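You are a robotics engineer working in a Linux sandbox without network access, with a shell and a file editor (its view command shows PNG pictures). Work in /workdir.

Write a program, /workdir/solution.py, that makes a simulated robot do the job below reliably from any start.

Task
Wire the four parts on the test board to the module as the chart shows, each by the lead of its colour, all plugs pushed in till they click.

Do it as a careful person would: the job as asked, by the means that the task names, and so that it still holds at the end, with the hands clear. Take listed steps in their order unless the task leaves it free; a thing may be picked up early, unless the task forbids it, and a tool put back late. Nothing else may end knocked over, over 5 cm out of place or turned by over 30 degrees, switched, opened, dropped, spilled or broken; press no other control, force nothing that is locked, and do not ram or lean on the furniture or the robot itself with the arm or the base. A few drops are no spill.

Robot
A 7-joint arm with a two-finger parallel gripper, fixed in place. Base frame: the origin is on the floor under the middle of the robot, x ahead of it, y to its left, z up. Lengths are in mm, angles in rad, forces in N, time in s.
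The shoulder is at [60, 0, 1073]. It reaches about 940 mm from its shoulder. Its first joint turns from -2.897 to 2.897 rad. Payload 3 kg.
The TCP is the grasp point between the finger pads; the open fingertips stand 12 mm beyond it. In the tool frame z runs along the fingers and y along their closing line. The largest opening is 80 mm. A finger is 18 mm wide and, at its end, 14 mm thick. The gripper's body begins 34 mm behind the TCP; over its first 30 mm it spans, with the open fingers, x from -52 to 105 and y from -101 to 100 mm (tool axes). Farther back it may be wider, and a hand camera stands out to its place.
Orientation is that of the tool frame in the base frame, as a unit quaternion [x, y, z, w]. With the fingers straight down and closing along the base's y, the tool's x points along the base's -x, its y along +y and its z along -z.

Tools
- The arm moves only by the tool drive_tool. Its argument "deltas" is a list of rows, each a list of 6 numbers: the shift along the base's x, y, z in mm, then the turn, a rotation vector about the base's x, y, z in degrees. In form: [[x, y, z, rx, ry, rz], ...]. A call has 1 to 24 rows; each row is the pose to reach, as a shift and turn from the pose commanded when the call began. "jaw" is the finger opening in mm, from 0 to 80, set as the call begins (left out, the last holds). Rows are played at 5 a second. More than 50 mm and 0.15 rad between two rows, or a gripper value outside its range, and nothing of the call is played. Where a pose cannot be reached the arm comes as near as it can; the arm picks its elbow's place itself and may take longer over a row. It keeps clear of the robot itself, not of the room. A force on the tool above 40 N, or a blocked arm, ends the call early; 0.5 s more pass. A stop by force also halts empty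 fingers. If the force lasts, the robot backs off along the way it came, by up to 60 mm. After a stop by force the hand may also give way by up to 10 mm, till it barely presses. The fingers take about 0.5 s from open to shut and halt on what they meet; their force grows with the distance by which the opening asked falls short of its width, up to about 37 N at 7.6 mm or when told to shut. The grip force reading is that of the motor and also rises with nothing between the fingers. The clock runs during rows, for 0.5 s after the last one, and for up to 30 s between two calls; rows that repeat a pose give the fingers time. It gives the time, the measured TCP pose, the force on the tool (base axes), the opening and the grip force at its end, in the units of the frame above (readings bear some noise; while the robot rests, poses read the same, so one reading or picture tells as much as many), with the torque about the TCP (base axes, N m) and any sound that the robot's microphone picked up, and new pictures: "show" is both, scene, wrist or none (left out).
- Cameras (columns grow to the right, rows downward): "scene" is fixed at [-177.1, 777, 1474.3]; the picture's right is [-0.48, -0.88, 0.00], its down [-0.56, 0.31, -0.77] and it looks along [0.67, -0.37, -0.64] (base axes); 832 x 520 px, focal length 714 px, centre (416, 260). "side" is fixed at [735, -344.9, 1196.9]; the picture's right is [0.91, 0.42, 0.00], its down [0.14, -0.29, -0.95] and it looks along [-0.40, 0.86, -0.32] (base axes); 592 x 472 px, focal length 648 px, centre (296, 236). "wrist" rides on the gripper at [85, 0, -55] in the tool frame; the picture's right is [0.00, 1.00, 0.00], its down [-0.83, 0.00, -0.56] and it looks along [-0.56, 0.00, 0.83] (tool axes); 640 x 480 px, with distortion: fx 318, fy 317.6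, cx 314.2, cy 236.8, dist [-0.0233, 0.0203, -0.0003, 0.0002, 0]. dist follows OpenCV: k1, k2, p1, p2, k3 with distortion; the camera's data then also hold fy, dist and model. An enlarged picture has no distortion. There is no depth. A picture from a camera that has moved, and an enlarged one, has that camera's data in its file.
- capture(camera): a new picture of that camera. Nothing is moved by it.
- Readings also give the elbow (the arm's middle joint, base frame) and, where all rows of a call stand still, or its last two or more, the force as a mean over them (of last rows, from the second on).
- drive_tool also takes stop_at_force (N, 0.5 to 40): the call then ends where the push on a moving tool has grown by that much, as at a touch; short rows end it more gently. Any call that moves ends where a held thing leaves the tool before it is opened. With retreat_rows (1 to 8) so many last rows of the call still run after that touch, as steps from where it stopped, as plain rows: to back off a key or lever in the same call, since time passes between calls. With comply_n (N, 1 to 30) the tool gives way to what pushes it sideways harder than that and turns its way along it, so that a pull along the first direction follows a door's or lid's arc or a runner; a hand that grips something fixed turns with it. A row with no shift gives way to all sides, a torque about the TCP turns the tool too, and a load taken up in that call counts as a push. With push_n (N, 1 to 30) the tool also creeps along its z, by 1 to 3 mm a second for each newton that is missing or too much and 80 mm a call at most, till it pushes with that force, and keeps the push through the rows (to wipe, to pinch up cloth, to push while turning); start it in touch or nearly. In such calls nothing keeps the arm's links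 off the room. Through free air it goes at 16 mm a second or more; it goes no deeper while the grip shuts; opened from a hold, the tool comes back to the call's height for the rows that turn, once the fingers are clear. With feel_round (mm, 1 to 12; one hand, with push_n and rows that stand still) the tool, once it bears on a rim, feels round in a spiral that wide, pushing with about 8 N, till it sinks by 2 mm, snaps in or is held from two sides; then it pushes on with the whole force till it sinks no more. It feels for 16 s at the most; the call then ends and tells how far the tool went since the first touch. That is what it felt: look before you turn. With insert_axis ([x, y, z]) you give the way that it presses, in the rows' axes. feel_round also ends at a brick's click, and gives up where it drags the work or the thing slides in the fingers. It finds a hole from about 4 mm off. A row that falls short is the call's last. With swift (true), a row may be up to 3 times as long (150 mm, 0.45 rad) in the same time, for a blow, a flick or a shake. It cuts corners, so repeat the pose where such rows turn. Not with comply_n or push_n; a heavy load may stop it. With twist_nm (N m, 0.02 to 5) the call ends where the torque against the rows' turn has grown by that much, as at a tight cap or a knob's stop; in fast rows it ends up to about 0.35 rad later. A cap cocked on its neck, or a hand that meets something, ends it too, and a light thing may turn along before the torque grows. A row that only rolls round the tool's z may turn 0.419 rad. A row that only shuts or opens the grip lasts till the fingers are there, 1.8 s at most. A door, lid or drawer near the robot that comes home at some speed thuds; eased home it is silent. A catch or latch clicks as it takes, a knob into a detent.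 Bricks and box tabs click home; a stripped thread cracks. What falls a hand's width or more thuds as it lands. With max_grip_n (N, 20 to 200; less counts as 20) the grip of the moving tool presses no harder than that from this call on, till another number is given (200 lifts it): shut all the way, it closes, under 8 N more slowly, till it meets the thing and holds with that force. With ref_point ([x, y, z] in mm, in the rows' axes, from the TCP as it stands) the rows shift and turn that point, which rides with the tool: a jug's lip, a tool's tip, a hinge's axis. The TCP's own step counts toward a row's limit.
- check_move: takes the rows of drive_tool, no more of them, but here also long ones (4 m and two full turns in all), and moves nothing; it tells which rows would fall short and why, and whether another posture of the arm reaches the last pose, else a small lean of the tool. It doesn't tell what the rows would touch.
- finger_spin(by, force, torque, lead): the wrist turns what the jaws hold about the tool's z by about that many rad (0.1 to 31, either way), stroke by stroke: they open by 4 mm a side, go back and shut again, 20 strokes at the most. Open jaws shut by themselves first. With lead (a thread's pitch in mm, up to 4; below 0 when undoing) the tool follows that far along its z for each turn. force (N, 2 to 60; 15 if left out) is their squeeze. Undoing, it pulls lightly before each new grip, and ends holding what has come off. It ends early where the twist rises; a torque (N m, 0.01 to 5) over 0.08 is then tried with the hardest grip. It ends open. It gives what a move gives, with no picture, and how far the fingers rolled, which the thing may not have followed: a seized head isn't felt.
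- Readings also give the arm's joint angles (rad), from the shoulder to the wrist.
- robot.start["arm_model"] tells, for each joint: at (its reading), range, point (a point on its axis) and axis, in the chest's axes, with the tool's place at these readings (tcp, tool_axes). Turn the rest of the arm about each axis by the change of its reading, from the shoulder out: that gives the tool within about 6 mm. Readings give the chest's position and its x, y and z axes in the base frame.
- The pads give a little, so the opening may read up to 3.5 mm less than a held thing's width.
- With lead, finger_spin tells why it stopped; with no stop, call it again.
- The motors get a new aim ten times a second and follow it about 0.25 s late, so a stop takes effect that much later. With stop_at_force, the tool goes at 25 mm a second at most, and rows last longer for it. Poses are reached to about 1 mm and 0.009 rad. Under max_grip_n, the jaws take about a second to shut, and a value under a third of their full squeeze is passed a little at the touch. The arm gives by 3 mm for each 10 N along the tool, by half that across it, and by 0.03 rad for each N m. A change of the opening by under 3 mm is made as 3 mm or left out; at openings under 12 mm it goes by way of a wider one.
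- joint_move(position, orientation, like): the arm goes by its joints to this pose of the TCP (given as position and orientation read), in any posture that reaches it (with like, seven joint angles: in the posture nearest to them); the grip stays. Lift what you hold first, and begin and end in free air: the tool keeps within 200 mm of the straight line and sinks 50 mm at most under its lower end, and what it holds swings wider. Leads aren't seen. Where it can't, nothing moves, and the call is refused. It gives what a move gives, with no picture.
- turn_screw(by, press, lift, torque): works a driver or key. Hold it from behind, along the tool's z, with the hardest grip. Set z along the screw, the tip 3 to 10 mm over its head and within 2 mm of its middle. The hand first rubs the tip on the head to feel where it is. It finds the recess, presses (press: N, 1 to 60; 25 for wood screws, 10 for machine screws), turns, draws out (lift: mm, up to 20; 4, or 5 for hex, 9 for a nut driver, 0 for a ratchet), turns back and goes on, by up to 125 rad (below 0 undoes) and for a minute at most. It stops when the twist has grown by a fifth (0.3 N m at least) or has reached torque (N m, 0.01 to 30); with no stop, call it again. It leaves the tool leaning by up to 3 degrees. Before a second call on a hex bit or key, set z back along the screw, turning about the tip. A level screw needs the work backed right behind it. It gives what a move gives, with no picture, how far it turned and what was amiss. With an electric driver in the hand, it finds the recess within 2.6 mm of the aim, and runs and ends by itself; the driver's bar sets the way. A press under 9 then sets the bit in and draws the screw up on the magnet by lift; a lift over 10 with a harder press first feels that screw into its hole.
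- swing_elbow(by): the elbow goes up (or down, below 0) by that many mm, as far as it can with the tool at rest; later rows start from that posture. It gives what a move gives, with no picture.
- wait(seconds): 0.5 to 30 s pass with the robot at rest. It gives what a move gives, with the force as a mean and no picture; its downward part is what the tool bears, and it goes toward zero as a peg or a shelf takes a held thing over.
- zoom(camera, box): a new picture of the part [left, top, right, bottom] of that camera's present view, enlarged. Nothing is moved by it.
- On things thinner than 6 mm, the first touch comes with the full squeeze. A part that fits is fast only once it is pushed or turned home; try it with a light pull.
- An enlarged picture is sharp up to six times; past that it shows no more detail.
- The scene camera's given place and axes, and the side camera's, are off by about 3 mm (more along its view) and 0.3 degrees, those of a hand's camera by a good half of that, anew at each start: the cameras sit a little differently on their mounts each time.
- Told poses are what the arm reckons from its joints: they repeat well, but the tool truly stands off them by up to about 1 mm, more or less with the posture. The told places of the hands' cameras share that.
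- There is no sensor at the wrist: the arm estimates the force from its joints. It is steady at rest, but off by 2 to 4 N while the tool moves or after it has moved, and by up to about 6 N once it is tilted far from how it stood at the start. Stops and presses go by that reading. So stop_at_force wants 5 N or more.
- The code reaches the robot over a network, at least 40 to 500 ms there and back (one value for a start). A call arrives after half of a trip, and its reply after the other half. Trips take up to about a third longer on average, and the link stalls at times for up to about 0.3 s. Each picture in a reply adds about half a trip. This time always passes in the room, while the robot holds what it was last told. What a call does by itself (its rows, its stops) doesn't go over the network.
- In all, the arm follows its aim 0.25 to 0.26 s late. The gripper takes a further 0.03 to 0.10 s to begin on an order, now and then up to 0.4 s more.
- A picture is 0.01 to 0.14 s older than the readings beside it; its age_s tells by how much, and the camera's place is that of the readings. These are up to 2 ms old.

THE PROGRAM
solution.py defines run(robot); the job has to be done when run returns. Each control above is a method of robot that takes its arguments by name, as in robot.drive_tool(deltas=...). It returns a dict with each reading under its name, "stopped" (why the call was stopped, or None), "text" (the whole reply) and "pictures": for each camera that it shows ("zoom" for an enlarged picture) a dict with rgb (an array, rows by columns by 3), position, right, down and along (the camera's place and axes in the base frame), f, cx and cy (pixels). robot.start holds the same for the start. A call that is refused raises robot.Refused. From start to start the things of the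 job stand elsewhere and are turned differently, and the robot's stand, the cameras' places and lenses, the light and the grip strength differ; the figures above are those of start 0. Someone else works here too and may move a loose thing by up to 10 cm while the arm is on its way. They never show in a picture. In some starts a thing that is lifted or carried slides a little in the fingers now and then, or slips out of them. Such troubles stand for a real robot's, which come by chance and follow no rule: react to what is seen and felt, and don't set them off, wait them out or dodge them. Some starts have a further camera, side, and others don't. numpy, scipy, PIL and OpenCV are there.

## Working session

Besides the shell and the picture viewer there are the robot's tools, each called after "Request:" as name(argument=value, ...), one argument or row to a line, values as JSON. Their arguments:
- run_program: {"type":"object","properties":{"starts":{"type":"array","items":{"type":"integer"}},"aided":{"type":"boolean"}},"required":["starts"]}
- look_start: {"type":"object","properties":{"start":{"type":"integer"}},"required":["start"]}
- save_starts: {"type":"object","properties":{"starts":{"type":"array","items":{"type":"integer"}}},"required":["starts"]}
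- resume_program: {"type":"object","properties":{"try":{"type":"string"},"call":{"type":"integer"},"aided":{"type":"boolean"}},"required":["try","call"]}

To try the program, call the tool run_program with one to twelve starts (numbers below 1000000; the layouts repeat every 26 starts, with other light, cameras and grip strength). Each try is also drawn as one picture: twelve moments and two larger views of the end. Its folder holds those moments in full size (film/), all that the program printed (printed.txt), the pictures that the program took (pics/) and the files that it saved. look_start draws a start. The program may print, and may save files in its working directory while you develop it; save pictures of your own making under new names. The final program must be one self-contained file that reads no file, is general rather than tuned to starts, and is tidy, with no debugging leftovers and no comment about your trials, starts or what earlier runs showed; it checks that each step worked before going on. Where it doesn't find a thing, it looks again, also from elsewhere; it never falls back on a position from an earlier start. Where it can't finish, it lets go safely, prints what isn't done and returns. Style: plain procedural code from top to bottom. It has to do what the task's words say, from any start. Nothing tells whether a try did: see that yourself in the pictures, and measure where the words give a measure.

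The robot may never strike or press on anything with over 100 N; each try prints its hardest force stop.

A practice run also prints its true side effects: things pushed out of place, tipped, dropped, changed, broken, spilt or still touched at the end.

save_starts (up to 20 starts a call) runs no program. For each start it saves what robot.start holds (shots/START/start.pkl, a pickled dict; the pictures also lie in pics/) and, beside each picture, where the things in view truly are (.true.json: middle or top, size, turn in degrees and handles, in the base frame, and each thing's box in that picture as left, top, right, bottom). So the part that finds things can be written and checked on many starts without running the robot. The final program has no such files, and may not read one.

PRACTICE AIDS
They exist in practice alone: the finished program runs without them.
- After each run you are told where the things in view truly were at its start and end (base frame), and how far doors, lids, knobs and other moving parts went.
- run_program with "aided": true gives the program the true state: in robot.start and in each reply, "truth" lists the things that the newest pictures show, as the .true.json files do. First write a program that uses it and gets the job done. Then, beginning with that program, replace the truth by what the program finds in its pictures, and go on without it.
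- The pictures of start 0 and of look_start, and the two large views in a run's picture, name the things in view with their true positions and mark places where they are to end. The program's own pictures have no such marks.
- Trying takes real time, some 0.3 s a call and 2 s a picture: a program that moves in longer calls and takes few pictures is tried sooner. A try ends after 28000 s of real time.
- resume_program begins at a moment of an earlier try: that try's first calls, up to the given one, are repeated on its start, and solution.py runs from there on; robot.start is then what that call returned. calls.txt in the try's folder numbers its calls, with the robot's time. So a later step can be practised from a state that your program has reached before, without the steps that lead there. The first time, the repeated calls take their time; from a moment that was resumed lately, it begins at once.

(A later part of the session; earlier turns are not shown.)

```bash
cd /workdir && cat src/50_plugs.py
```

```text
# ---------------------------------------------------------------- seeing plugs

def body_corners():
    signs = grid([-1, 1], [-1, 1], [-1, 1])
    rounding = unit(grid([0, 1], [0, 1], [0, 1])[1:])
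    return (signs[:, None] * (BODY_HALF + 1.2 * (rounding - 1))).reshape(-1, 3)


def ring(x, radius):
    angles = np.arange(8) * np.pi / 4
    return np.c_[np.full(8, x), radius * np.cos(angles), radius * np.sin(angles)]


BODY = body_corners()
NOSE = np.vstack([grid([13, NOSE_TIP - 2], [-5.5, 5.5], [-3.2, 3.2]), grid([NOSE_TIP], [-4.7, 4.7], [-2.4, 2.4])])
SLEEVE = np.vstack([ring(-13, 5.0), ring(-22, 3.8), ring(-32, 3.8)])


def hull_of(pixels):
    return cv2.convexHull(pixels.astype(np.float32), returnPoints=False).ravel()


def covered(pixels, cover):
    """Which of the pixels lie within the convex outline of the pixels in cover."""
    corners = cover[hull_of(cover)]
    edges = np.roll(corners, -1, 0) - corners
    offsets = pixels[:, None] - corners
    return (edges[:, 0] * offsets[..., 1] - edges[:, 1] * offsets[..., 0] >= 0).all(1)


def outline(view, plug, shape):
    """Points along the outline of a convex piece of a plug, and their outward normals in the picture."""
    pixels = project(view, place(plug, shape))
    hull = hull_of(pixels)
    points, normals = [np.zeros((0, 3))], [np.zeros((0, 2))]
    for i, j in zip(hull, np.roll(hull, -1)):
        count = int(np.linalg.norm(shape[j] - shape[i]) / 0.8)
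        if count >= 4:
            points.append(np.linspace(shape[i], shape[j], count + 2)[1:-1])
            normals.append(np.tile(unit(pixels[j] - pixels[i])[::-1] * [1, -1], (count, 1)))
    return np.vstack(points), np.vstack(normals)


def plug_edges(view, colour, plug, reach, hidden=None):
    """Pair a plug's expected outline with the edges that the picture shows within reach (mm) of it."""
    scale = view.focal[0] / np.linalg.norm(plug[:3] - eye_of(view))
    body, nose, sleeve = (project(view, place(plug, s)) for s in (BODY, NOSE, SLEEVE))
    steps = np.arange(-round(2 * reach * scale) - 6, round(2 * reach * scale) + 7) / 2
    pieces = []
    for shape in (BODY, NOSE):
        points, normals = outline(view, plug, shape)
        pixels = project(view, place(plug, points))
        keep = in_picture(view, pixels, 6)
        if hidden is not None:
            keep &= ~hidden(points)
        if shape is BODY:
            keep &= ~covered(pixels, sleeve)
            if unplace(plug, eye_of(view))[0] > NOSE_TIP:
                keep &= ~covered(pixels, nose)
        else:
            keep &= ~covered(pixels, body) & (points[:, 0] > BODY_HALF[0] + 1)
        points, normals, pixels = points[keep], normals[keep], pixels[keep]
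        if not len(points):
            continue
        along = np.array([-0.3, 0, 0.3])[:, None, None, None] * scale * (normals[:, None, ::-1] * [1, -1])
        scan = pixels[:, None] + steps[:, None] * normals[:, None] + along
        rgb = sample(view.image, scan).mean(0)
        own = sample(colour_map(view, colour), scan).mean(0)
        if shape is BODY:
            signal = colour_strength(rgb, colour)
            edge = np.roll(own, 5, 1) - np.roll(own, -5, 1) > 0.5
        else:
            signal = rgb.mean(-1)
            inner, outer = np.roll(signal, 4, 1), np.roll(signal, -4, 1)
            edge = (inner > 1.05 * outer + 1) & (np.roll(own, 4, 1) < 0.3)
        slope = -cv2.Sobel(signal, cv2.CV_32F, 1, 0, ksize=1)
        slope = cv2.GaussianBlur(slope, (7, 1), 1.2)
        edge &= (slope >= np.roll(slope, 1, 1)) & (slope > np.roll(slope, -1, 1)) & (slope > 0)
        edge[:, :5] = edge[:, -5:] = False
        merit = np.where(edge, slope / (1 + (steps / (reach * scale)) ** 2), 0)
        offsets = np.array([steps[k - 1] + peak_at(s[k - 1:k + 2]) / 2 if k else np.nan
                            for s, k in zip(slope, merit.argmax(1))])
        pieces.append((points, normals / scale, pixels + offsets[:, None] * normals))
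    return pieces


def fit_plug(views, colour, start, expected, slack, frame=None, hidden=None):
    """Fit a plug's pose to its outline in the views, and give the share that agrees, as a mean over four sides.

    The pose is sought in frame, from start on. It is drawn towards the expected one, less so the larger the slack.
    """
    frame = pose() if frame is None else frame
    found = start.copy()
    for reach in (4.0, 3.0, 2.0, 1.5, 1.1, 0.8):
        pairs = [(view, *piece) for view in views
                 for piece in plug_edges(view, colour, compose(frame, found), reach, hidden)]
        if not pairs:
            return found, 0.0

        def misses(p):
            return np.concatenate([((project(view, place(frame, place(p, points))) - seen) * normals).sum(1)
                                   for view, points, normals, seen in pairs])

        for _ in range(3):
            miss = misses(found)
            seen = np.isfinite(miss)
            slopes = np.array([misses(found + 0.01 * e) - miss for e in np.eye(6)]).T[seen] / 0.01
            weighted = slopes.T / (1 + (miss[seen] / (0.2 * reach)) ** 2) ** 2 / (0.4 * reach) ** 2
            found -= np.linalg.solve(weighted @ slopes + np.diag(slack ** -2.0),
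                                     weighted @ miss[seen] + (found - expected) / slack ** 2)
    agrees = np.abs(np.nan_to_num(misses(found), nan=9)) < 0.3 * len(views)
    facing = np.concatenate([np.round(np.arctan2(*normals.T) / (np.pi / 2)) % 4 for _, _, normals, _ in pairs])
    return found, float(np.mean([agrees[facing == side].sum() / max((facing == side).sum(), 3) for side in range(4)]))


def rest_height(points):
    """The height of what a plug would lie on at these points: the board or the table."""
    on_board = (points[..., 0] > BOARD_FRONT) & (np.abs(points[..., 1]) < BOARD_HALF)
    return np.where(on_board, BOARD_TOP, 0.0)


def along_sight(view, point, z):
    """The point at height z that the view shows at the same pixel."""
    eye = eye_of(view)
    return eye + (point - eye) * (z - eye[2]) / (point[2] - eye[2])


def plug_blobs(view, colour, area):
    """Patches of a lead's colour that are too thick for its cord, as points at a lying plug's height."""
    xs, ys = np.arange(*area[:2], 1.0), np.arange(*area[2:], 1.0)
    pixels = project(view, plane_points(xs, ys, BODY_HALF[2]))
    own = np.uint8(sample(colour_map(view, colour), pixels) > 0.5)
    others = np.uint8(sample(any_lead(view, but=colour), pixels) > 0.3)
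    own |= cv2.morphologyEx(own, cv2.MORPH_CLOSE, disc(9)) & cv2.dilate(others, disc(3))
    _, _, stats, middles = cv2.connectedComponentsWithStats(cv2.morphologyEx(own, cv2.MORPH_OPEN, disc(11)))
    points = []
    for size, (y, x) in zip(stats[1:, cv2.CC_STAT_AREA], middles[1:]):
        if 110 < size < 2500:
            # A large patch may be two plugs that touch.
            spread = grid([-8, 8], [-8, 8], [0]) if size > 800 else np.zeros((1, 3))
            points += list([xs[0] + x, ys[0] + y, BODY_HALF[2]] + spread)
    return points


def rough_plug(view, colour, point):
    """The level pose near a point that looks most like a plug, and how much so (0 to 1)."""
    span = np.arange(-12, 13, 2.0)
    frames = np.r_[point, 0] + grid(span, span, [0], np.arange(-180, 180, 7.5))
    own, others = colour_map(view, colour), any_lead(view, but=colour)

    def share(image, *points):
        return sample(image, project(view, place_level(frames, grid(*points)))).mean(1)

    body = share(np.maximum(own, 0.7 * others), [-9, -3, 3, 9], [-5.5, 0, 5.5], [-3, 3])
    sleeve = share(np.maximum(own, 0.5 * others), [-15, -18, -21, -24], [0], [0])
    beside = (share(own, [-8, 0, 8], [-14, 14], [0]) + share(own, [-20], [-10, 10], [0])) / 2
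    nose = share(own, [18, 21], [-3, 3], [2])
    pale = share(brightness(view), [17, 20], [-2, 2], [3]) / (share(brightness(view), [17, 26], [-13, 13], [0]) + 1)
    scores = 0.5 * body + 0.3 * sleeve - 0.3 * beside - 0.3 * nose + 0.2 * np.clip((pale - 1) / 0.35, 0, 1)
    return pose(*frames[np.argmax(scores)]), float(scores.max())


def seated_pose(y, short=0.0):
    """The pose of a plug in the socket at y, or so many mm short of it."""
    return pose(-BODY_HALF[0] - short, y, SOCKET_Z)


def loose_plugs(view, colour):
    """The rough poses of the plugs of a colour that the view shows outside the sockets."""
    taken = [along_sight(view, seated_pose(y)[:3], BODY_HALF[2]) for y in state.seated]
    found = []
    for point in plug_blobs(view, colour, (-360, 130, -420, 420)):
        on_fixture = point[0] > 18 and abs(point[1]) < BOARD_HALF + 20
        if not on_fixture and all(np.linalg.norm(point - other) > 18 for other in taken):
            found.append(rough_plug(view, colour, along_sight(view, point, BODY_HALF[2] + rest_height(point))))
    note("loose", colour, [(p[:4], round(score, 2)) for p, score in found])
    plugs = []
    for plug, score in sorted(found, key=lambda f: -f[1]):
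        if score > 0.62 and all(np.linalg.norm(plug[:2] - other[:2]) > 13 for other in plugs):
            plugs.append(plug)
    return plugs


def thickness_map(view, colour, near):
    """How far (mm) each pixel lies within a lead of this colour, for things near a point."""
    scale = view.focal[0] / np.linalg.norm(near - eye_of(view))
    return cv2.distanceTransform(np.uint8(colour_map(view, colour) > 0.5), cv2.DIST_L2, 3) / np.float32(scale)


def within_colour(views, colour, start):
    """The pose near start in which a plug's body and sleeve lie within its colour in all views."""
    points = np.vstack([grid([-1, 1], [-1, 1], [-1, 1]) * (BODY_HALF - 0.6), ring(-22, 2.5)[::2]])
    outside = [cv2.distanceTransform(np.uint8(colour_map(v, colour) < 0.5), cv2.DIST_L2, 3)
               * np.float32(np.linalg.norm(start[:3] - eye_of(v)) / v.focal[0]) for v in views]

    def misses(p):
        return np.r_[(*(sample(image, project(v, place(p, points))) for v, image in zip(views, outside)),
                      (p - start) / [30, 30, 30, 90, 90, 90])]

    def slopes(p):
        return np.transpose([misses(p + e) - misses(p - e) for e in np.diag([0.5, 0.5, 0.5, 2, 2, 2])]) / [1, 1, 1, 4, 4, 4]

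    return least_squares(misses, start, slopes, loss="soft_l1", max_nfev=15).x


def fit_near(views, colour, point):
    """The pose of the plug that the first of two close views shows at a point. None if none fits."""
    top, rear = views
    ray = np.array([along_sight(top, point, z) for z in np.arange(BODY_HALF[2], 85, 1.5)])
    inside = sample(thickness_map(rear, colour, point), project(rear, ray))
    rough, _ = rough_plug(top, colour, ray[np.argmax(np.minimum(inside, 8) - 0.03 * ray[:, 2])])
    best, best_share = None, 0.58
    for yaw, pitch, roll in itertools.product((0, 180), (0, 35, -35), (0, 90, 45, -45)):
        start = within_colour(views, colour, rough + pose(yaw=yaw, pitch=pitch, roll=roll))
        plug, share = fit_plug(views, colour, start, start, np.array([10, 10, 8, 30, 20, 20.0]))
        note("  fit", start, "->", plug, share)
        if share > best_share + 0.1 * (yaw != 0):
            best = pose(*plug[:3], wrap(plug[3], WRIST_MIDDLE), plug[4], (plug[5] + 90) % 180 - 90)
            best_share = share + 0.06
        if share > 0.85:
            break
    return best


def close_fit(views, colour, guess):
    """The pose of the plug nearest to a guess, from two close views. None if none is seen."""
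    x, y = guess[:2]
    aim = along_sight(views[0], guess[:3], BODY_HALF[2])
    blobs = plug_blobs(views[0], colour, (x - 55, x + 55, y - 55, y + 55))
    for point in sorted(blobs, key=lambda point: np.linalg.norm(point - aim))[:4]:
        plug = fit_near(views, colour, point)
        if plug is not None:
            return plug
    return None


def inspect_plug(colour, guess, side):
    """Look at a plug from two near places. Gives its pose and the views."""
    views = []
    for offset in (pose(55, 55 * side, 100), pose(-3, 0, 60)):
        spot = compose(pose(*guess[:3], np.clip(wrap(guess[3], WRIST_MIDDLE), -115, 195)), offset)
        spot[3] = wrap(spot[3], WRIST_MIDDLE)
        while clearance(spot, 60) < 15:
            spot[2] += 5
        travel(spot, jaw=60.0)
        views.append(look(guess[:3], 300))
    plug = close_fit(views, colour, guess)
    if plug is None:
        state.not_found.append(guess)
        raise Trouble(f"the {colour} plug is not where it was seen")
    return plug, views


def plug_in_hand(view, colour, expected):
    """The held plug's pose in the hand's frame, or None if it can't be made out."""
    here = in_board(view.hand)
    best, best_share = None, 0.65
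    for roll, x, z, pitch in itertools.product((0, 14, -14), (0, 5, -5), (0, -4), (0, -13, -26, 13, -39)):
        start = expected + pose(x=x, z=z, pitch=pitch, roll=roll)

        def behind_pads(points):
            return (np.abs(points[:, 1]) > 6) & (np.abs(place(start, points)[:, 0] - 3) < 12)

        held, share = fit_plug([view], colour, start, expected, np.array([3, 0.7, 4, 2, 20, 10.0]), here, behind_pads)
        note("  held", start, "->", held, share)
        if share > best_share:
            best, best_share = held, share + 0.02
        if share > 0.88:
            break
    return best
```

```bash
cd /workdir && cat src/60_grip.py
```

```text
# ---------------------------------------------------------------- gripping

# What the hand must keep clear of: x from, x to, y from, y to, top. A fingertip may graze the table.
FIXTURES = [(-2000, 2000, -2000, 2000, -0.5), (BOARD_FRONT, 88, -BOARD_HALF, BOARD_HALF, BOARD_TOP),
            (0, 73, -89, 89, MODULE_TOP), (40, 73, -89, 89, 80), (125, 400, -450, 450, 270),
            *(box for y in PART_Y for box in ((0, 25, y - 15, y + 15, 58), (25, 88, y - 25, y + 25, 70),
                                              (30, 60, y - 13, y + 13, 81)))]
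HAND_BODY = np.vstack([grid(np.linspace(-32, 32, 5), np.linspace(-101, 101, 35), [34]),
                       grid([42, 52], [-20, -7, 7, 20], [34]), grid(np.linspace(-120, -60, 7), [-22, 0, 22], [42])])
FINGER_SECTION = np.array([(0, -12), (7, -12), (14, -12), (14, -3), (14, 6), (20, 14), (26, 22)], float)
PLUG_SIDE = grid(np.arange(-12.5, 13), [0], np.arange(-6.5, 7))  # a point for each square millimetre


def clearance(p, opening):
    """How far the hand in this pose stays from the table and the board; the body counts 2 mm less."""
    fingers = np.array([(x, side * (opening / 2 + y), z) for x in (-9, 9) for side in (1, -1) for y, z in FINGER_SECTION])
    boxes = np.array(FIXTURES + [(-35, 0, y - 8, y + 8, SOCKET_Z + 7) for y in state.seated], float).T

    def distance(points):
        x, y, z = place(p, points).T[..., None]
        return np.max([boxes[0] - x, x - boxes[1], boxes[2] - y, y - boxes[3], z - boxes[4]], 0).min()

    return min(distance(fingers), distance(HAND_BODY) - 2)


def hand_for(plug, held):
    """The hand's pose that brings a held plug to a pose."""
    p = compose(plug, relative(held, pose()))
    p[3] = wrap(p[3], WRIST_MIDDLE)
    return p


def can_insert(held, y, margin=0.4):
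    return np.abs(held[[3, 5]]).max() < 45 and clearance(hand_for(seated_pose(y), held), 18) > margin


def cords_round(job, views):
    """Points near the job's plug at which both close views show the core of a cord or of another plug."""
    plug = job.plug
    span = np.arange(-54, 55, 1.5)
    points = grid(plug[0] + span, plug[1] + span, np.arange(2, plug[2] + 22, 1.5))
    x, y, _ = unplace(plug, points).T
    points = points[((np.abs(y) > BODY_HALF[1] + 1) | (x > NOSE_TIP + 2)) & (points[:, 2] > rest_height(points))]
    filled = np.zeros(len(points), bool)
    for name in COLOURS:
        shown, possible = [], []
        for view in views:
            pixels = project(view, points)
            on_plug = np.any([covered(pixels, project(view, place(plug, s))) for s in (1.08 * BODY, SLEEVE)], 0)
            behind = on_plug & (points[:, 2] < plug[2] + BODY_HALF[2])
            shown.append((sample(thickness_map(view, name, plug[:3]), pixels) > 1.0) & ~(on_plug & (name == job.colour)))
            possible.append(shown[-1] | behind)
        filled |= np.all(possible, 0) & np.any(shown, 0)
    from_above = sample(cv2.dilate(any_lead(job.overview), disc(5)), project(job.overview, points), outside=1.0)
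    nose = grid(np.arange(BODY_HALF[0], NOSE_TIP, 1.5), np.arange(-4.5, 5, 1.5), np.arange(-3, 4, 1.5))
    return np.vstack([points[filled & (from_above > 0.5)], *(place(other, nose) for other in job.neighbours)])


def pinches(plug, along, yaw, pitch, roll, quarter):
    """Plain grips of one kind, from the deepest up. With a quarter turn they take the plug by top and bottom."""
    upright = compose(plug, pose(roll=quarter))
    opening = 2 * BODY_HALF[2 if quarter else 1] + 5.5 + 0.03 * abs(roll)
    slanted = compose(upright, pose(along, 0, 0, yaw, pitch, roll))
    slanted[3] = wrap(slanted[3], WRIST_MIDDLE)
    highest = min(14.5, 16.5 - 0.14 * abs(roll))
    if clearance(compose(slanted, pose(z=highest)), opening) < 0.5:
        return
    for rise in np.arange(8, highest + 0.1, 0.5):
        grip = compose(slanted, pose(z=rise))
        squared = compose(pose(along, 0, 0, yaw, pitch), pose(z=rise))
        x, _, z = unplace(squared, PLUG_SIDE).T
        area = ((np.abs(x) < 9) * np.clip(z + FINGER_TIP + 0.5, 0, 1)).sum()
        if area > 45 and clearance(grip, opening) >= 0.5:
            held = relative(compose(pose(roll=quarter), squared), pose())
            yield SimpleNamespace(path=[grip], opening=opening, held=held, cost=1600 / area)


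def rolling_grips(plug):
    """Grips for a plug on its side: a fingertip presses on its top and rolls it over between the jaws."""
    floor = rest_height(plug)
    if abs(plug[5]) < 60 or plug[2] > floor + 13:
        return
    for yaw, side, along in itertools.product((0, 180), (1, -1), (-3, 1)):
        foot = compose(pose(*plug[:2], floor, plug[3]), pose(along, yaw=yaw))
        foot[3] = wrap(foot[3], WRIST_MIDDLE)
        edge = compose(foot, pose(y=side * BODY_HALF[2]))
        path = []
        for angle, press in ((0, -3.0), *((angle, 4.0) for angle in np.linspace(0, 55, 9))):
            touch = place(compose(edge, pose(roll=-side * angle)), [0, -side * 6.5, 2 * BODY_HALF[1]]) - [0, 0, press]
            p = compose(pose(*touch, foot[3], 0, side * 19), pose(0, -side * 10, FINGER_TIP))
            path.append(p + pose(z=np.clip(-clearance(p, 20), 0, 2)))
        if min(clearance(p, 20) for p in path) > -0.1:
            yield SimpleNamespace(path=path, opening=20.0, held=relative(pose(along, 0, 10, yaw), pose()), cost=9)


def ways_to_grip(plug):
    """Families of grips with their awkwardness, the easiest first."""
    ways = [(1.0, rolling_grips(plug))]
    rolls = [0] + [side * roll for roll in (5, 8, 10, 12, 14, 16, 18, 21, 27) for side in (1, -1)]
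    for kind in itertools.product((-3, 0, 3, -6, -9, -12, 7, 11), (0, 180), (-10, -5, 0, -20, 15, -30, 30, -45),
                                  rolls, (0, -np.copysign(90, plug[5]))):
        ways.append((np.abs(np.add(kind, [3, 0, 10, 0, 0])) @ [0.4, 0.06, 0.3, 0.2, 0.06], pinches(plug, *kind)))
    return sorted(ways, key=lambda way: way[0])


def in_the_way(cords, path, opening):
    """How many points of other leads lie where the fingers would be; those close by count in part."""
    x, y, z = np.moveaxis([unplace(p, cords) for p in path], -1, 0)
    depth = np.min([9 - np.abs(x), opening / 2 + 14 - np.abs(y), z + FINGER_TIP], 0).max(0)
    return (np.clip(0.7 + depth / 4, 0, 1) ** 2).sum()


def tried_before(p):
    """How often a pose of the hand like this one has failed."""
    return sum(np.exp(-np.sum((p - other) ** 2) / 100) for other in state.tried)


def plan_grip(plug, cords, y):
    """The best grip on a plug for the socket at y. None if there is none."""
    best, lowest, in_reach = None, np.inf, {}
    for awkwardness, grips in ways_to_grip(plug):
        if awkwardness + 7.5 > lowest:
            break
        for grip in grips:
            first, last = grip.path[0], grip.path[-1]
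            crowd = in_the_way(cords, grip.path, grip.opening)
            cost = awkwardness + grip.cost + 6 * np.log1p(crowd / 4) + 8 * tried_before(first)
            cost += 12 * (not can_insert(grip.held, y, 2))
            if cost < lowest:
                turn = tuple(np.round(first[3:] / 15))
                if turn not in in_reach:
                    in_reach[turn] = reachable(compose(first, pose(z=30)), last)
                if in_reach[turn]:
                    best, lowest, grip.crowd = grip, cost, crowd
                    note("    plan", cost, first, grip.held, len(grip.path), crowd)
    return best


def clutter(job, spot):
    """The share of the table round a spot that leads took up in the overview, the job's plug aside."""
    pixels = project(job.overview, place(spot, grid(range(-24, 25, 2), range(-36, 37, 2), [0])))
    own = covered(pixels, project(job.overview, place(job.plug, np.vstack([1.3 * BODY, SLEEVE]))))
    return np.mean(sample(any_lead(job.overview), pixels, outside=0.2) * ~own)


def bad_place(job, spot):
    """How bad a level spot on the table is for gripping the job's plug there."""
    off_limits = not -300 < spot[0] < -64 or abs(spot[1]) > 330
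    cramped = clearance(pose(*spot[:2], 15, spot[3]), 22) < 1
    stretch = 0 if job.mate is None else np.linalg.norm(place(spot, [-40, 0, 0]) - place(job.mate, [-40, 0, 0]))
    repeats = sum(np.linalg.norm(spot[:2] - other[:2]) < 25 for other in state.laid)
    return 200 * clutter(job, spot) + max(stretch - 200, 0) / 4 + 8 * repeats + 15 * cramped + 100 * off_limits


def nudge(job, cords):
    """Push a plug with the shut fingers to where it has more room."""
    plug = job.plug
    level = pose(*plug[:2], rest_height(plug) + BODY_HALF[2], plug[3])
    shape = place(plug, grid(np.linspace(-BODY_HALF[0], NOSE_TIP, 8), [-6, 0, 6], [0]))
    tips = grid(range(-10, 11), range(-15, 16), [2 - FINGER_TIP])
    options = []
    for heading, way in itertools.product(range(0, 360, 30), (25, 45)):
        lane = level + pose(z=FINGER_TIP + 1.5 - BODY_HALF[2], yaw=heading)
        shift = (compose(lane, pose(way)) - lane) * [1, 1, 0, 0, 0, 0]
        swept = [np.abs(unplace(level + part * shift, cords) - [4, 0, 7]) < [18, 8, 10] for part in (0.2, 0.4, 0.7, 1)]
        goal = bad_place(job, level + shift) + np.all(swept, -1).any(0).sum() / 8
        x, y, _ = unplace(lane, shape).T
        for aside, yaw, pitch in itertools.product((0, 8, -8, 14, -14), range(0, 360, 90), (0, -18)):
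            deep, wide = (14, 9) if yaw % 180 else (9, 14)
            if np.abs(y - aside).min() > wide - 4:
                continue
            start = compose(lane, pose(x[np.abs(y - aside) < wide + 3].min() - deep - 6, aside, -pitch / 8, yaw, pitch))
            start[3] = wrap(start[3], WRIST_MIDDLE)
            end = start + shift * (way + 5) / way
            if abs(start[3] - WRIST_MIDDLE) < 150 and min(clearance(start, 0), clearance(end, 0)) > 1:
                beneath = sample(any_lead(job.overview), project(job.overview, place(start, tips))).sum()
                cost = goal + beneath + in_the_way(cords, [start], 0) + 30 * tried_before(start)
                cost += in_the_way(cords, np.linspace(start, end, 4), 0) / 30 + (abs(aside) + abs(pitch)) / 4
                options.append((cost, start, end, level + shift))
    for cost, start, end, spot in sorted(options, key=lambda option: option[0])[:12]:
        if reachable(start + pose(z=40), start, end):
            note("EV nudge", cost, start, end)
            state.tried.append(start)
            state.laid.append(spot)
            move(lifted(start, hand()[2]), start + pose(z=25), jaw=0.0)
            if feel_to(start) < 5:
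                feel_to(end + hand() - start)
            move(hand() + pose(z=40))
            return
    raise Trouble(f"there is no way to get at the {job.colour} plug")


def holding(held):
    """Whether the opening is that of a plug held this way."""
    return -1.7 < gap() - 2 * BODY_HALF[1 if abs(held[5]) < 45 else 2] < 0.4


def let_go():
    """Open the fingers a little and draw them out."""
    set_jaw(max(gap(), 2 * BODY_HALF[1]) + 9)
    drive(compose(hand(), pose(z=40)), step=20)


def take(grip):
    """Close the fingers on a plug."""
    first = grip.path[0]
    state.tried.append(first)
    move(compose(first, pose(z=28)), jaw=float(grip.opening))
    if feel_to(first) > 2.8 or len(grip.path) > 1 and not drive(*grip.path[1:], step=4):
        move(compose(first, pose(z=40)))
        raise Trouble("the fingers did not get down to the plug")
    set_jaw(0)
    if not holding(grip.held):
        let_go()
        raise Trouble("the fingers did not close on the plug's sides")
    state.tried.pop()


def carry(held, *targets):
    if not drive(*targets, step=25) or not holding(held):
        raise Trouble("the plug was lost or held back on the way")


def lay_down(job, held):
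    """Put the held plug on a clear spot nearby, to be taken anew."""
    now = compose(hand(), held)
    heading = np.clip(wrap(now[3], 0.0 if abs(held[3]) > 90 else WRIST_MIDDLE), -90, 90)
    spots = [pose(x, now[1] + y, BODY_HALF[2], heading + yaw)
             for x, y, yaw in grid(range(-260, -70, 20), range(-100, 101, 20), (0, 20, -20))]

    def cost(spot):
        beyond_wrist = abs(wrap(spot[3] - held[3] - WRIST_MIDDLE)) > 150
        return bad_place(job, spot) + np.linalg.norm((spot - now)[[0, 1, 3]]) / 10 + 1000 * beyond_wrist

    spot = min(spots, key=cost)
    state.laid.append(spot)
    lowest = min(place(held, np.vstack([BODY, NOSE]))[:, 2].min(), -FINGER_TIP)
    spot = pose(*spot[:2], 1 - lowest, wrap(spot[3] - held[3], WRIST_MIDDLE))
    note("lay down at", spot)
    if drive(lifted(hand(), CARRY_HEIGHT), lifted(spot, CARRY_HEIGHT), spot + pose(z=15), step=25):
        feel_to(spot)
    let_go()
```

```bash
cd /workdir && cat src/70_insert.py src/80_main.py src/99_dev.py
```

```text
# ---------------------------------------------------------------- plugging in

NOSE_LENGTH = NOSE_TIP - BODY_HALF[0]
STANDOFF = NOSE_LENGTH + 17
GIVE = 0.27  # mm by which the arm gives for each newton of the push
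HARDEST_PUSH = 31.0


def sight(job, held):
    """From one picture of plug and socket: how the plug is held, and the pose it has when home."""
    view = look(place(hand(), place(held, [3, 0, 0])), 230)
    held = plug_in_hand(view, job.colour, held)
    if held is None:
        raise Trouble("the plug is not seen in the fingers")
    home = seated_pose(job.y)
    seen = see_sockets(view, [job.y], 3)
    note("aim", held, "socket", None if seen is None else seen[0] - [0, job.y, SOCKET_Z])
    if seen is not None and np.abs(seen[0][1:] - home[1:3]).max() < 2.5:
        home[1:3] += 0.7 * (seen[0][1:] - home[1:3])
    return held, home


def push_home(end, held):
    """Push the held plug along x, step by step, till it clicks. At the pose end the hand has it home."""
    state.clicked = False
    rest = force()[0]
    target = end + pose(x=max(hand()[0] - end[0], -NOSE_LENGTH) + 4.5)
    for _ in range(8):
        stopped = not drive(target, step=1.5)
        push, short = rest - force()[0], end[0] - hand()[0]
        note("pushed: short", short, "push", push, "off", (hand() - end)[1:], "clicked", state.clicked)
        on_rim = push > 12 and short > NOSE_LENGTH - 1.8
        if state.clicked or stopped or on_rim or push > HARDEST_PUSH - 3 or short < -2 or not holding(held):
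            break
        target[0] += min(4.0, (HARDEST_PUSH - push) * GIVE)
    drive(hand())
    return state.clicked


def plug_in(job, held):
    """Carry the held plug to its socket and push it in. False if it had to be laid down for a new grip."""
    before = hand_for(seated_pose(job.y, STANDOFF), held)
    carry(held, lifted(before, CARRY_HEIGHT) - pose(x=12), before)
    for dy, dz in ((0, 0), (0, 0), (0, 0.7), (0, -0.7), (0.9, 0), (-0.9, 0)):
        held, home = sight(job, held)
        if not can_insert(held, job.y):
            break
        end = hand_for(home + pose(y=dy, z=dz), held)
        carry(held, end - pose(x=NOSE_LENGTH + 3.5))
        if push_home(end, held):
            let_go()
            return True
        drive(hand() - pose(x=12), step=4)
        carry(held, hand_for(seated_pose(job.y, STANDOFF), held))
    lay_down(job, held)
    return False


def sits_in(plug, y):
    """Whether a plug in this pose is fully in the socket at y; its cord may pull it askew."""
    off = place(plug, [BODY_HALF[0], 0, 0]) - [0, y, SOCKET_Z]
    return bool((np.abs(off) < [2, 5, 4]).all()) and np.abs(plug[3:5]).max() < 15


def is_home(colour, y):
    """Look whether a plug of this colour sits fully in the socket at y."""
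    for x, across in ((-5, 0), (10, 25), (10, -25)):
        travel(pose(x, y + across, TRAVEL_HEIGHT), jaw=80.0)
        view = look(seated_pose(y)[:3], 200)
        for yaw in (0, 8, -8):
            start = compose(pose(0, y, SOCKET_Z, yaw), pose(-BODY_HALF[0]))
            plug, share = fit_plug([view], colour, start, start, np.array([4, 1, 0.3, 3, 1, 2.0]))
            note("socket", y, plug - seated_pose(y), share)
            if share > 0.5 and sits_in(plug, y):
                return True
    return False
# ---------------------------------------------------------------- the job

MOST_ROUNDS = 30
PATIENCE = 8  # setbacks with one lead before another gets its turn


def jobs_in_view(view, colour, ends):
    """For each loose plug of a lead: its rough pose, its socket and the plug at the other end."""
    sockets = sorted(y for y in ends if y not in state.seated)
    plugs = loose_plugs(view, colour)[:len(sockets)] if sockets else []
    mates = [seated_pose(y) for y in ends if y in state.seated] or [None]
    if len(plugs) == 2:
        # The plug on the left goes to the socket on the left, so that the cord stays uncrossed.
        left = sum(turn_of(p).apply([0, 1, 0]) for p in plugs) + [0, 0.5, 0]
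        plugs.sort(key=lambda p: p[:3] @ left)
        mates = plugs[::-1]
    elif plugs:
        sockets.sort(key=lambda y: abs(y - plugs[0][1]))
    return [SimpleNamespace(colour=colour, plug=plug, y=y, mate=mate, overview=view)
            for plug, y, mate in zip(plugs, sockets, mates)]


def choose_job(wiring):
    """Look over the table for the next plug: that of the lead in hand, else the nearest to the board.

    In this order no finished lead comes to lie across one that has yet to be lifted.
    """
    def turn(colour):
        return sum(state.setbacks[y] for y in wiring[colour]) // PATIENCE, colour != state.lead

    def doubts(job):
        return (job.mate is None) + sum(np.linalg.norm(job.plug[:2] - p[:2]) < 15 for p in state.not_found)

    def rank(job):
        return doubts(job) // 2, turn(job.colour), doubts(job), 100 * (state.setbacks[job.y] // 2) - job.plug[0]

    due = min(turn(colour) for colour, ends in wiring.items() if not state.seated.issuperset(ends))
    jobs = []
    for spot in LOOKOUTS:
        return_to(spot)
        view = look()
        jobs += [job for colour, ends in wiring.items() for job in jobs_in_view(view, colour, ends)]
        best = min(jobs, key=rank, default=None)
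        if best is None:
            continue
        best.neighbours = [job.plug for job in jobs if job.overview is best.overview and job is not best]
        if not doubts(best) and turn(best.colour) == due:
            break
    return best


def connect(job):
    """Take one plug and put it into its socket. False if it was only moved to where it can be taken better."""
    state.lead = job.colour
    job.plug, views = inspect_plug(job.colour, job.plug, side=(-1) ** state.setbacks[job.y])
    note("plug", job.colour, job.plug, "for", job.y)
    if sits_in(job.plug, job.y):
        return True
    cords = cords_round(job, views)
    grip = plan_grip(job.plug, cords, job.y)
    if grip is None or state.misses[job.y] >= (1 if grip.crowd > 50 else 3):
        state.misses[job.y] = 0
        nudge(job, cords)
        return False
    note("grip", grip.path[-1], grip.opening, grip.held, len(grip.path), "crowd", int(grip.crowd))
    state.misses[job.y] += 1
    take(grip)
    state.misses[job.y] = 0
    here, held = grip.path[-1], grip.held
    if job.plug[0] > -NOSE_TIP - 2 and job.plug[2] > SOCKET_Z - 8:
        here = here - pose(x=NOSE_LENGTH + 6)  # It sticks in a socket: draw it out first.
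        carry(held, here)
    up = compose(here, pose(z=30))
    carry(held, up, pose(*lifted(up + pose(z=15), CARRY_HEIGHT + rest_height(up))[:4]))
    if can_insert(held, job.y):
        return plug_in(job, held)
    lay_down(job, held)
    return False


def free_the_hand(job):
    """After a setback: put down whatever is still held, and lift the hand."""
    if job is not None and 2 < gap() < 19 and state.reply["grasp_force"] > 8:
        lay_down(job, pose(3, 0, -12))
    drive(lifted(hand(), TRAVEL_HEIGHT), step=20)


def wire(wiring):
    """Put in plug after plug, till all are seen to be home."""
    colours = {y: colour for colour, ends in wiring.items() for y in ends}
    for _ in range(MOST_ROUNDS):
        job = None
        try:
            job = choose_job(wiring) if len(state.seated) < len(colours) else None
            if job is None:
                state.seated = {y for y in sorted(colours) if is_home(colours[y], y)}
                if len(state.seated) == len(colours):
                    return
            elif connect(job):
                state.seated.add(job.y)
            else:
                state.setbacks[job.y] += 1
        except (Trouble, state.robot.Refused) as trouble:
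            note("TROUBLE", trouble)
            print("Trying again:", trouble)
            if job is not None:
                state.setbacks[job.y] += 1
            free_the_hand(job)
    missing = sorted({colours[y] for y in colours if y not in state.seated})
    raise Trouble(f"these leads are not plugged in at both ends: {', '.join(missing) or 'not checked'}")


def init_state(robot):
    state.robot, state.reply, state.frame, state.clicked = robot, robot.start, pose(), False
    state.aim, state.gains, state.camera_shift = hand_in_base(), np.ones(3), np.zeros(3)
    state.seated, state.lead, state.postures = set(), None, {}
    state.setbacks, state.misses = Counter(), Counter()
    state.tried, state.not_found, state.laid = [], [], []


def run(robot):
    init_state(robot)
    mount_camera(robot.start["pictures"]["wrist"])
    try:
        find_board()
        wire(read_chart())
        print("Done: all plugs are in their sockets.")
    except (Trouble, robot.Refused) as trouble:
        print("Not done:", trouble)
    if state.postures:
        drive(lifted(hand(), TRAVEL_HEIGHT), LOOKOUTS[0], jaw=80.0)


# ---- dev only
import pickle, time
np.set_printoptions(precision=1, suppress=True, linewidth=220)
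LOG = []
def note(*a):
    t = state.reply.get("time_s", 0) if hasattr(state, "reply") else 0
    LOG.append("%3d %5.1f " % (len(REC), t) + " ".join("%.2f" % x if isinstance(x, (float, np.floating)) else str(x) for x in a))
    if OFFLINE: print(LOG[-1])
OFFLINE = False
REC = []
class Spy:
    def __init__(s, robot):
        s.robot = robot; s.start = robot.start; s.Refused = robot.Refused
    def __getattr__(s, name):
        def call(**k):
            r = getattr(s.robot, name)(**k)
            q = dict(r); q["pictures"] = {c: {**p, "rgb": cv2.imencode(".png", np.asarray(p["rgb"]))[1]} for c, p in (r.get("pictures") or {}).items()}
            REC.append((name, k, q))
            return r
        return call
real_run = run
def run(robot):
    try:
        real_run(Spy(robot))
    finally:
        open("log.txt", "w").write("\n".join(LOG) + "\n")
        pickle.dump((robot.start, REC), open("rec.pkl", "wb"))
```

```bash
cd /workdir && cp -r src src_v14 && python3 - <<'E'
p='src/60_grip.py'
s=open(p).read()
s=s.replace("""    off_limits = not -300 < spot[0] < -64 or abs(spot[1]) > 330
""","""    off_limits = max(spot[0] + 70, -290 - spot[0], abs(spot[1]) - 320, 0)
""")
s=s.replace("15 * cramped + 100 * off_limits","15 * cramped + 5 * off_limits")
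open(p,'w').write(s)
E
cat dev/e13.py; cat dev/mkres.py; cat dev/res.py | cut -c1-300; python3 dev/build.py dev/res.py dev/e13.py
```

```text
MOST_ROUNDS = 4
def run(robot):
    resume(robot)
    try:
        wire(WIRING)
    except Trouble as t:
        print(t)
# mkres.py 11_9:36:255,21 ...  -> dev/res.py with resume(robot) that restores state for resumed practice runs
import sys;sys.path.insert(0,'/workdir/dev');from lib import *
exec(source(),globals())
T={}
for a in sys.argv[1:]:
    k,c,seated=(a.split(':')+[''])[:3];start,rec,L,view_at=setup(k,globals())
    r=rec[int(c)-1][2];assert 'position' in r,(a,rec[int(c)-1][0])
    T[round(r['time_s'],1)]=dict(frame=state.frame.tolist(),shift=state.camera_shift.tolist(),gains=state.gains.tolist(),seated=[float(y) for y in seated.split(',') if y],
      lens={n:np.asarray(getattr(state.lens,n)).tolist() for n in('axes','eye','focal','centre','dist')})
open('/workdir/dev/res.py','w').write('RES=%r\n'%T+'''
WIRING={"yellow":(63.,-155.),"red":(21.,255.),"green":(-21.,-255.),"blue":(-63.,155.)}
def resume(robot):
    R=RES[min(RES,key=lambda t:abs(t-robot.start["time_s"]))]
    init_state(robot)
    state.frame,state.camera_shift,state.gains,state.seated=np.array(R["frame"]),np.array(R["shift"]),np.array(R["gains"]),set(R["seated"])
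    state.lens=SimpleNamespace(image=np.zeros((480,640,3)),**{k:np.array(v) for k,v in R["lens"].items()})
    note("sockets",state.frame);note("camera shift",state.camera_shift)
''')
RES={140.4: {'frame': [586.1, 515.9, 740.2, 45.0, 0.0, 0.0], 'shift': [0.3, 0.4, 1.3], 'gains': [1.0481191873550415, 1.0018140077590942, 0.9544528722763062], 'seated': [255.0, 21.0], 'lens': {'axes': [[2.9930923011608507e-05, 0.9999998883490657, -0.000471599402007272], [0.826517092099545, 0.00024073

WIRING={"yellow":(63.,-155.),"red":(21.,255.),"green":(-21.,-255.),"blue":(-63.,155.)}
def resume(robot):
    R=RES[min(RES,key=lambda t:abs(t-robot.start["time_s"]))]
    init_state(robot)
    state.frame,state.camera_shift,state.gains,state.seated=np.array(R["frame"]),np.array(R["shift"]),np.array(R["gains"]),set(R["seated"])
    state.lens=SimpleNamespace(image=np.zeros((480,640,3)),**{k:np.array(v) for k,v in R["lens"].items()})
    note("sockets",state.frame);note("camera shift",state.camera_shift)
1391 lines
```

Request:
resume_program(
  try="021_start8",
  call=80,
)

```text
start 8: the program ran to its end; ended at 265 s after 66 calls; force stops 0; side effects: none; picture: runs/030_start8/film.png
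truly, at the start (base frame, mm): red lead middle [313.0, 557.0, 744.0]; red plug middle [420.0, 536.0, 747.0], turned -116.0 degrees; red plug middle [400.0, 490.0, 747.0], turned -114.0 degrees; blue lead middle [523.0, 266.0, 743.0]; blue plug middle [460.0, 355.0, 747.0], turned 48.0 degrees; blue plug middle [427.0, 318.0, 747.0], turned 48.0 degrees; yellow lead middle [290.0, 567.0, 745.0]; yellow plug middle [345.0, 472.0, 747.0], turned -158.0 degrees; yellow plug middle [298.0, 460.0, 747.0], turned -161.0 degrees; green lead middle [613.0, 341.0, 743.0]; green plug middle [562.0, 438.0, 747.0], turned 41.0 degrees; green plug middle [524.0, 405.0, 747.0], turned 41.0 degrees
truly, at the end (base frame, mm): red lead middle [417.0, 546.0, 762.0]; red plug middle [397.0, 687.0, 782.0], turned -44.0 degrees; red plug middle [563.0, 522.0, 782.0], turned -45.0 degrees; blue lead middle [543.0, 243.0, 743.0]; blue plug middle [559.0, 345.0, 747.0], turned 24.0 degrees; blue plug middle [427.0, 318.0, 747.0], turned 48.0 degrees; yellow lead middle [373.0, 556.0, 755.0]; yellow plug middle [357.0, 471.0, 747.0], turned 151.0 degrees; yellow plug middle [327.0, 452.0, 747.0], turned 141.0 degrees; green lead middle [613.0, 348.0, 766.0]; green plug middle [758.0, 327.0, 782.0], turned -45.0 degrees; green plug middle [592.0, 492.0, 782.0], turned -45.0 degrees; wiring chart middle [805.0, 653.0, 873.0], turned -55.0 degrees; insulating tape middle [1085.0, 421.0, 749.0], turned -45.0 degrees
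Trying again: the fingers did not get down to the plug
these leads are not plugged in at both ends: blue, yellow
```

```bash
cd /workdir && cat dev/lg.sh; grep -v -E "^ *[0-9]+ +[0-9.]+ +(fit|held|check|plan) " runs/030_start8/log.txt | cut -c1-220 | head -120
```

```text
#!/bin/bash
# lg.sh run_start from to [regex to drop]
IFS=_ read a b <<< $1
awk -v c=$2 -v d=$3 '$1>=c && $1<=d' /workdir/runs/$(printf %03d $a)_start$b/log.txt | grep -vE "${4:-  fit|  held|check|plan|loose}" | sed -e 's/  */ /g' -e 's/ None//g' -e 's/\[ /[/g' | cut -c1-${W:-150}
  0 140.4 sockets [586.1 515.9 740.2  45.    0.    0. ]
  0 140.4 camera shift [0.3 0.4 1.3]
  1 141.6    play 2 {'jaw': 80.0} -> [-120.1    0.3  299.1    0.2   20.    -0.1] F [0.2 2.9 0.5] gap 79.60 None None 
  2 141.6 loose yellow [(array([-228. ,  139.2,    7. , -180. ]), 0.96), (array([-228. ,  139.2,    7. , -180. ]), 0.96), (array([-194. ,  133.2,    7. , -157.5]), 0.97), (array([-194. ,  133.2,    7. , -157.5]), 0.97)]
  2 141.6 loose green [(array([-135.7,  -36.7,    7. ,   97.5]), 0.95), (array([-137.7,  -32.7,    7. ,   97.5]), 0.97), (array([-115.7,  -46.7,    7. ,  112.5]), 0.96), (array([-115.7,  -44.7,    7. ,  112.5]), 0.95)]
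  2 141.6 loose blue [(array([-252.5,  -28.3,    7. ,   97.5]), 1.0), (array([-202.4,  -26.2,    7. ,   90. ]), 1.0)]
  3 147.1    play 17 {'jaw': 60.0} -> [-187.   -17.   106.3  112.3    0.2    0.1] F [2.3 1.1 1.9] gap 59.60 None None 
  5 149.3    play 4 {'jaw': 60.0} -> [-114.5  -49.1   67.   112.2    0.2    0.1] F [2.3 1.  1.4] gap 59.60 None None 
  6 149.3 plug green [-117.4  -43.9    7.1  109.8    0.9   -0.2] for -255.00
  7 149.3 grip [-116.   -47.9   15.   109.8   -9.1   -0.2] 21.50 [ 3.   0.  -8.5  0.  10.   0. ] 1 crowd 545
  8 158.1    play 3 {'jaw': 21.5} -> [-114.6  -52.3   42.8  110.    -9.    -0.2] F [2.5 1.1 3.5] gap 21.60 None None 
  9 160.5    play 9 {'stop_at_force': 9} -> [-115.   -49.4   25.1  110.1   -8.8   -0.2] F [1.1 1.6 2.9] gap 21.60 stopped in row 8: the force on the tool changed by as much as was aske None 
 10 161.7    play 2 {} -> [-115.   -49.3   25.   110.1   -8.9   -0.3] F [2.5 1.7 4.8] gap 21.60 None None 
 11 163.0    play 2 {} -> [-115.   -49.4   25.   109.7   -8.9   -0.4] F [1.2 1.6 8.5] gap 21.60 None None 
 12 164.2    play 2 {} -> [-115.1  -49.4   25.2  109.6   -8.9   -0.2] F [0.9 1.9 1.8] gap 21.60 None None 
 13 165.5    play 2 {} -> [-114.4  -54.2   54.7  109.6   -9.3   -0.4] F [0.1 1.8 0. ] gap 21.60 None None 
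 13 165.5 TROUBLE the fingers did not get down to the plug
 14 167.1    play 4 {} -> [-114.6  -54.3  105.1  109.6   -9.3   -0.4] F [2.2 1.2 0.3] gap 21.60 None None 
 15 171.4    play 17 {'jaw': 80.0} -> [-120.3    0.1  299.7   -0.3   19.9   -0.2] F [-0.3  2.1  0. ] gap 80.00 None None 
 16 171.4 loose yellow [(array([-228.4,  138.7,    7. , -180. ]), 0.98), (array([-228.4,  138.7,    7. , -180. ]), 0.98), (array([-192.4,  132.7,    7. , -157.5]), 0.97), (array([-192.4,  132.7,    7. , -157.5]), 0.97)]
 16 171.4 loose green [(array([-136. ,  -36.7,    7. ,   97.5]), 0.95), (array([-138. ,  -32.7,    7. ,   97.5]), 0.97), (array([-116. ,  -46.7,    7. ,  112.5]), 0.96), (array([-114. ,  -44.7,    7. ,  105. ]), 0.96)]
 16 171.4 loose blue [(array([-254.6,  -28.2,    7. ,   97.5]), 1.0), (array([-202.6,  -26.2,    7. ,   90. ]), 1.0)]
 17 176.9    play 17 {'jaw': 60.0} -> [-85.8  25.2 106.3 112.2  -0.2   0.2] F [0.9 0.4 1.2] gap 60.00 None None 
 19 179.3    play 5 {'jaw': 60.0} -> [-115.   -49.5   67.2  112.3   -0.1    0.1] F [1.8 1.3 1.4] gap 60.00 None None 
 20 179.3 plug green [-117.2  -44.1    7.2  109.4    0.2   -1.2] for -255.00
 22 179.3 EV nudge 31.04 [-123.6   -1.9   13.7   19.4    0.     0. ] [-113.6  -30.2   13.7   19.4    0.     0. ]
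 23 192.2    play 15 {'jaw': 0.0} -> [-123.8   -1.9   38.8   19.3   -0.1    0.1] F [1.1 2.3 2. ] gap 0.00 None None 
 24 194.6    play 8 {'stop_at_force': 9} -> [-123.7   -2.3   13.6   19.3   -0.1    0.1] F [1.3 1.5 2.9] gap 0.00 None None 
 25 197.3    play 9 {'stop_at_force': 9} -> [-113.8  -30.8   13.2   19.3   -0.1    0.1] F [0.6 3.9 0.6] gap 0.00 None None 
 26 198.6    play 2 {} -> [-113.7  -30.5   53.1   19.3   -0.1    0.1] F [1.1 0.2 0.6] gap 0.00 None None 
 27 201.0    play 8 {'jaw': 80.0} -> [-120.1    0.   300.7    0.1   19.8   -0.2] F [1.8 0.8 2.1] gap 79.60 None None 
 28 201.0 loose yellow [(array([-227.2,  138.8,    7. , -180. ]), 0.94), (array([-227.2,  138.8,    7. , -180. ]), 0.94), (array([-195.2,  132.8,    7. , -157.5]), 0.95), (array([-195.2,  132.8,    7. , -157.5]), 0.95)]
 28 201.0 loose green [(array([-135.8,  -36.4,    7. ,   97.5]), 1.0), (array([-106.4,  -67.3,    7. ,  112.5]), 1.0)]
 28 201.0 loose blue [(array([-252.4,  -28.7,    7. ,   97.5]), 1.0), (array([-202.4,  -26.2,    7. ,   90. ]), 1.0)]
 29 205.9    play 15 {'jaw': 60.0} -> [-197.2   11.5  107.1   97.6    0.3    0.1] F [1.6 0.9 0.2] gap 59.60 None None 
 31 208.1    play 4 {'jaw': 60.0} -> [-135.1  -39.5   67.    97.4   -0.3   -0. ] F [ 1.  -1.1 -0.7] gap 59.60 None None 
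 32 208.1 plug green [-137.5  -35.     7.2   96.5    0.7   -0.2] for -21.00
 33 208.1 grip [-137.   -39.3   15.2   96.6   -9.3   -0.2] 21.50 [ 3.   0.  -8.5  0.  10.   0. ] 1 crowd 0
 34 211.0    play 3 {'jaw': 21.5} -> [-136.5  -44.1   42.9   96.6   -9.1   -0.1] F [ 0.7  1.8 -0.2] gap 21.60 None None 
 35 213.7    play 9 {'stop_at_force': 9} -> [-137.   -39.2   15.6   96.6   -9.1   -0.2] F [1.4 3.  2.5] gap 21.60 None None 
 36 215.3    play 3 {'jaw': 0.0} -> [-136.8  -39.2   14.8   96.6   -9.1   -0.2] F [1.5 2.2 2.4] gap 15.20 None None 
 37 217.2    play 5 {} -> [-136.2  -44.    74.9   96.5   -0.    -0.1] F [0.3 2.5 0.2] gap 15.20 None None 
 38 221.2    play 16 {} -> [-44.1 -20.9  50.1   0.4 -10.3  -0.3] F [ 1.6 -0.1  2.5] gap 15.20 None None 
 39 221.2 aim [ 2.6 -0.2 -8.5  0.2  5.4  0.1] socket [0.  0.1 0.4]
 40 223.0    play 2 {} -> [-29.6 -21.1  50.   -0.2  -5.4  -0. ] F [0.9 1.1 1.1] gap 15.20 None None 
 41 225.3    play 7 {} -> [-22.9 -20.8  50.5  -0.2  -5.4  -0.1] F [-7.4  0.4  3. ] gap 15.20 None None 
 41 225.3 pushed: short 6.48 push 8.34 off [-0.1  0.   0.  -0.  -0.1] clicked False
 42 226.9    play 4 {} -> [-20.2 -20.9  50.5  -0.2  -5.2  -0. ] F [-11.8   0.6   3.7] gap 15.20 None None 
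 42 226.9 pushed: short 3.79 push 12.73 off [-0.2  0.   0.   0.2  0. ] clicked False
 43 228.6    play 4 {} -> [-15.8 -21.1  50.4  -0.2  -5.3   0. ] F [-9.8  0.6  3.9] gap 15.20 None snap 
 43 228.6 pushed: short -0.66 push 10.68 off [-0.4 -0.1  0.   0.1  0.1] clicked True
 44 229.8    play 2 {} -> [-15.8 -21.1  50.4  -0.2  -5.3   0. ] F [-0.1  0.4  1.1] gap 15.20 None None 
 45 231.4    play 3 {'jaw': 25.0} -> [-15.8 -21.1  50.4  -0.2  -5.3   0. ] F [0.1 0.4 1. ] gap 24.80 None None 
 46 232.9    play 3 {} -> [-19.7 -21.4  90.7  -0.1  -5.4  -0.1] F [0.5 1.3 1.3] gap 24.80 None None 
 47 235.3    play 8 {'jaw': 80.0} -> [-119.9    0.2  300.2   -0.3   19.9   -0. ] F [ 1.1  2.2 -0.4] gap 79.60 None None 
 48 235.3 loose yellow [(array([-228.1,  139. ,    7. , -180. ]), 0.97), (array([-228.1,  139. ,    7. , -180. ]), 0.97), (array([-196.1,  133. ,    7. , -157.5]), 0.95), (array([-196.1,  133. ,    7. , -157.5]), 0.95)]
 48 235.3 loose green [(array([-91.3, -51.3,   7. ,  22.5]), 0.99)]
 48 235.3 loose blue [(array([-252.7,  -28.6,    7. ,   97.5]), 1.0), (array([-202.8,  -21.9,    7. ,   97.5]), 1.0)]
 49 238.6    play 7 {'jaw': 60.0} -> [-61.5  20.4 107.1  22.6   0.3  -0.2] F [0.4 1.4 2.1] gap 59.60 None None 
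 51 240.8    play 4 {'jaw': 60.0} -> [-94.5 -52.6  67.1  22.6  -0.1   0.1] F [1.8 0.6 0.6] gap 59.60 None None 
 52 240.8 plug green [-90.4 -51.7   7.1  22.    0.6  -0.1] for -255.00
 53 240.8 grip [-94.4 -53.3  15.   22.   -9.4  -0.1] 21.50 [ 3.   0.  -8.5  0.  10.   0. ] 1 crowd 0
 54 243.6    play 3 {'jaw': 21.5} -> [-98.4 -55.3  42.5  21.8  -9.5   0. ] F [1.4 0.1 1.8] gap 21.60 None None 
 55 246.1    play 8 {'stop_at_force': 9} -> [-94.  -53.4  14.5  21.8  -9.4   0. ] F [2.3 0.5 2.3] gap 21.60 None None 
 56 247.8    play 3 {'jaw': 0.0} -> [-94.  -53.4  14.6  21.8  -9.4   0. ] F [2.4 0.6 1.8] gap 15.20 None None 
 57 249.6    play 5 {} -> [-99.3 -54.9  75.   21.8  -0.   -0.2] F [1.  0.7 1.4] gap 15.20 None None 
 58 252.8    play 12 {} -> [ -43.4 -254.4   49.9    0.1  -10.     0.1] F [0.2 0.4 0.8] gap 15.20 None None 
 59 252.8 aim [ 2.9 -0.1 -8.1  0.2  9.   0. ] socket [0.  0.2 0.3]
 60 254.7    play 2 {} -> [ -30.  -254.4   50.2   -0.3   -8.9   -0.2] F [ 2.1 -0.6 -0.2] gap 15.20 None None 
 61 256.9    play 7 {} -> [ -23.5 -255.1   49.8   -0.4   -8.7   -0.2] F [-4.2  2.   0.7] gap 15.20 None None 
 61 256.9 pushed: short 6.32 push 6.29 off [-0.4  0.1 -0.2  0.3 -0.2] clicked False
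 62 258.5    play 4 {} -> [ -21.  -255.5   49.7    0.    -9.     0.2] F [-11.9   2.5   3. ] gap 15.20 None None 
 62 258.5 pushed: short 3.84 push 13.93 off [-0.7  0.   0.3 -0.   0.2] clicked False
 63 260.1    play 4 {} -> [ -16.5 -255.4   49.8   -0.1   -9.     0.2] F [-11.    2.3   3.2] gap 15.20 None snap 
 63 260.1 pushed: short -0.61 push 13.01 off [-0.7  0.1  0.2 -0.   0.2] clicked True
 64 261.4    play 2 {} -> [ -16.7 -255.4   49.7    0.    -9.3    0.2] F [0.9 1.2 0. ] gap 15.20 None None 
 65 263.0    play 3 {'jaw': 25.0} -> [ -16.6 -255.5   49.7    0.    -9.3    0.2] F [1.3 1.7 0. ] gap 25.20 None None 
 66 264.4    play 3 {} -> [ -22.8 -255.5   89.6    0.    -9.3    0.2] F [2.  0.6 0.2] gap 25.20 None None 
```

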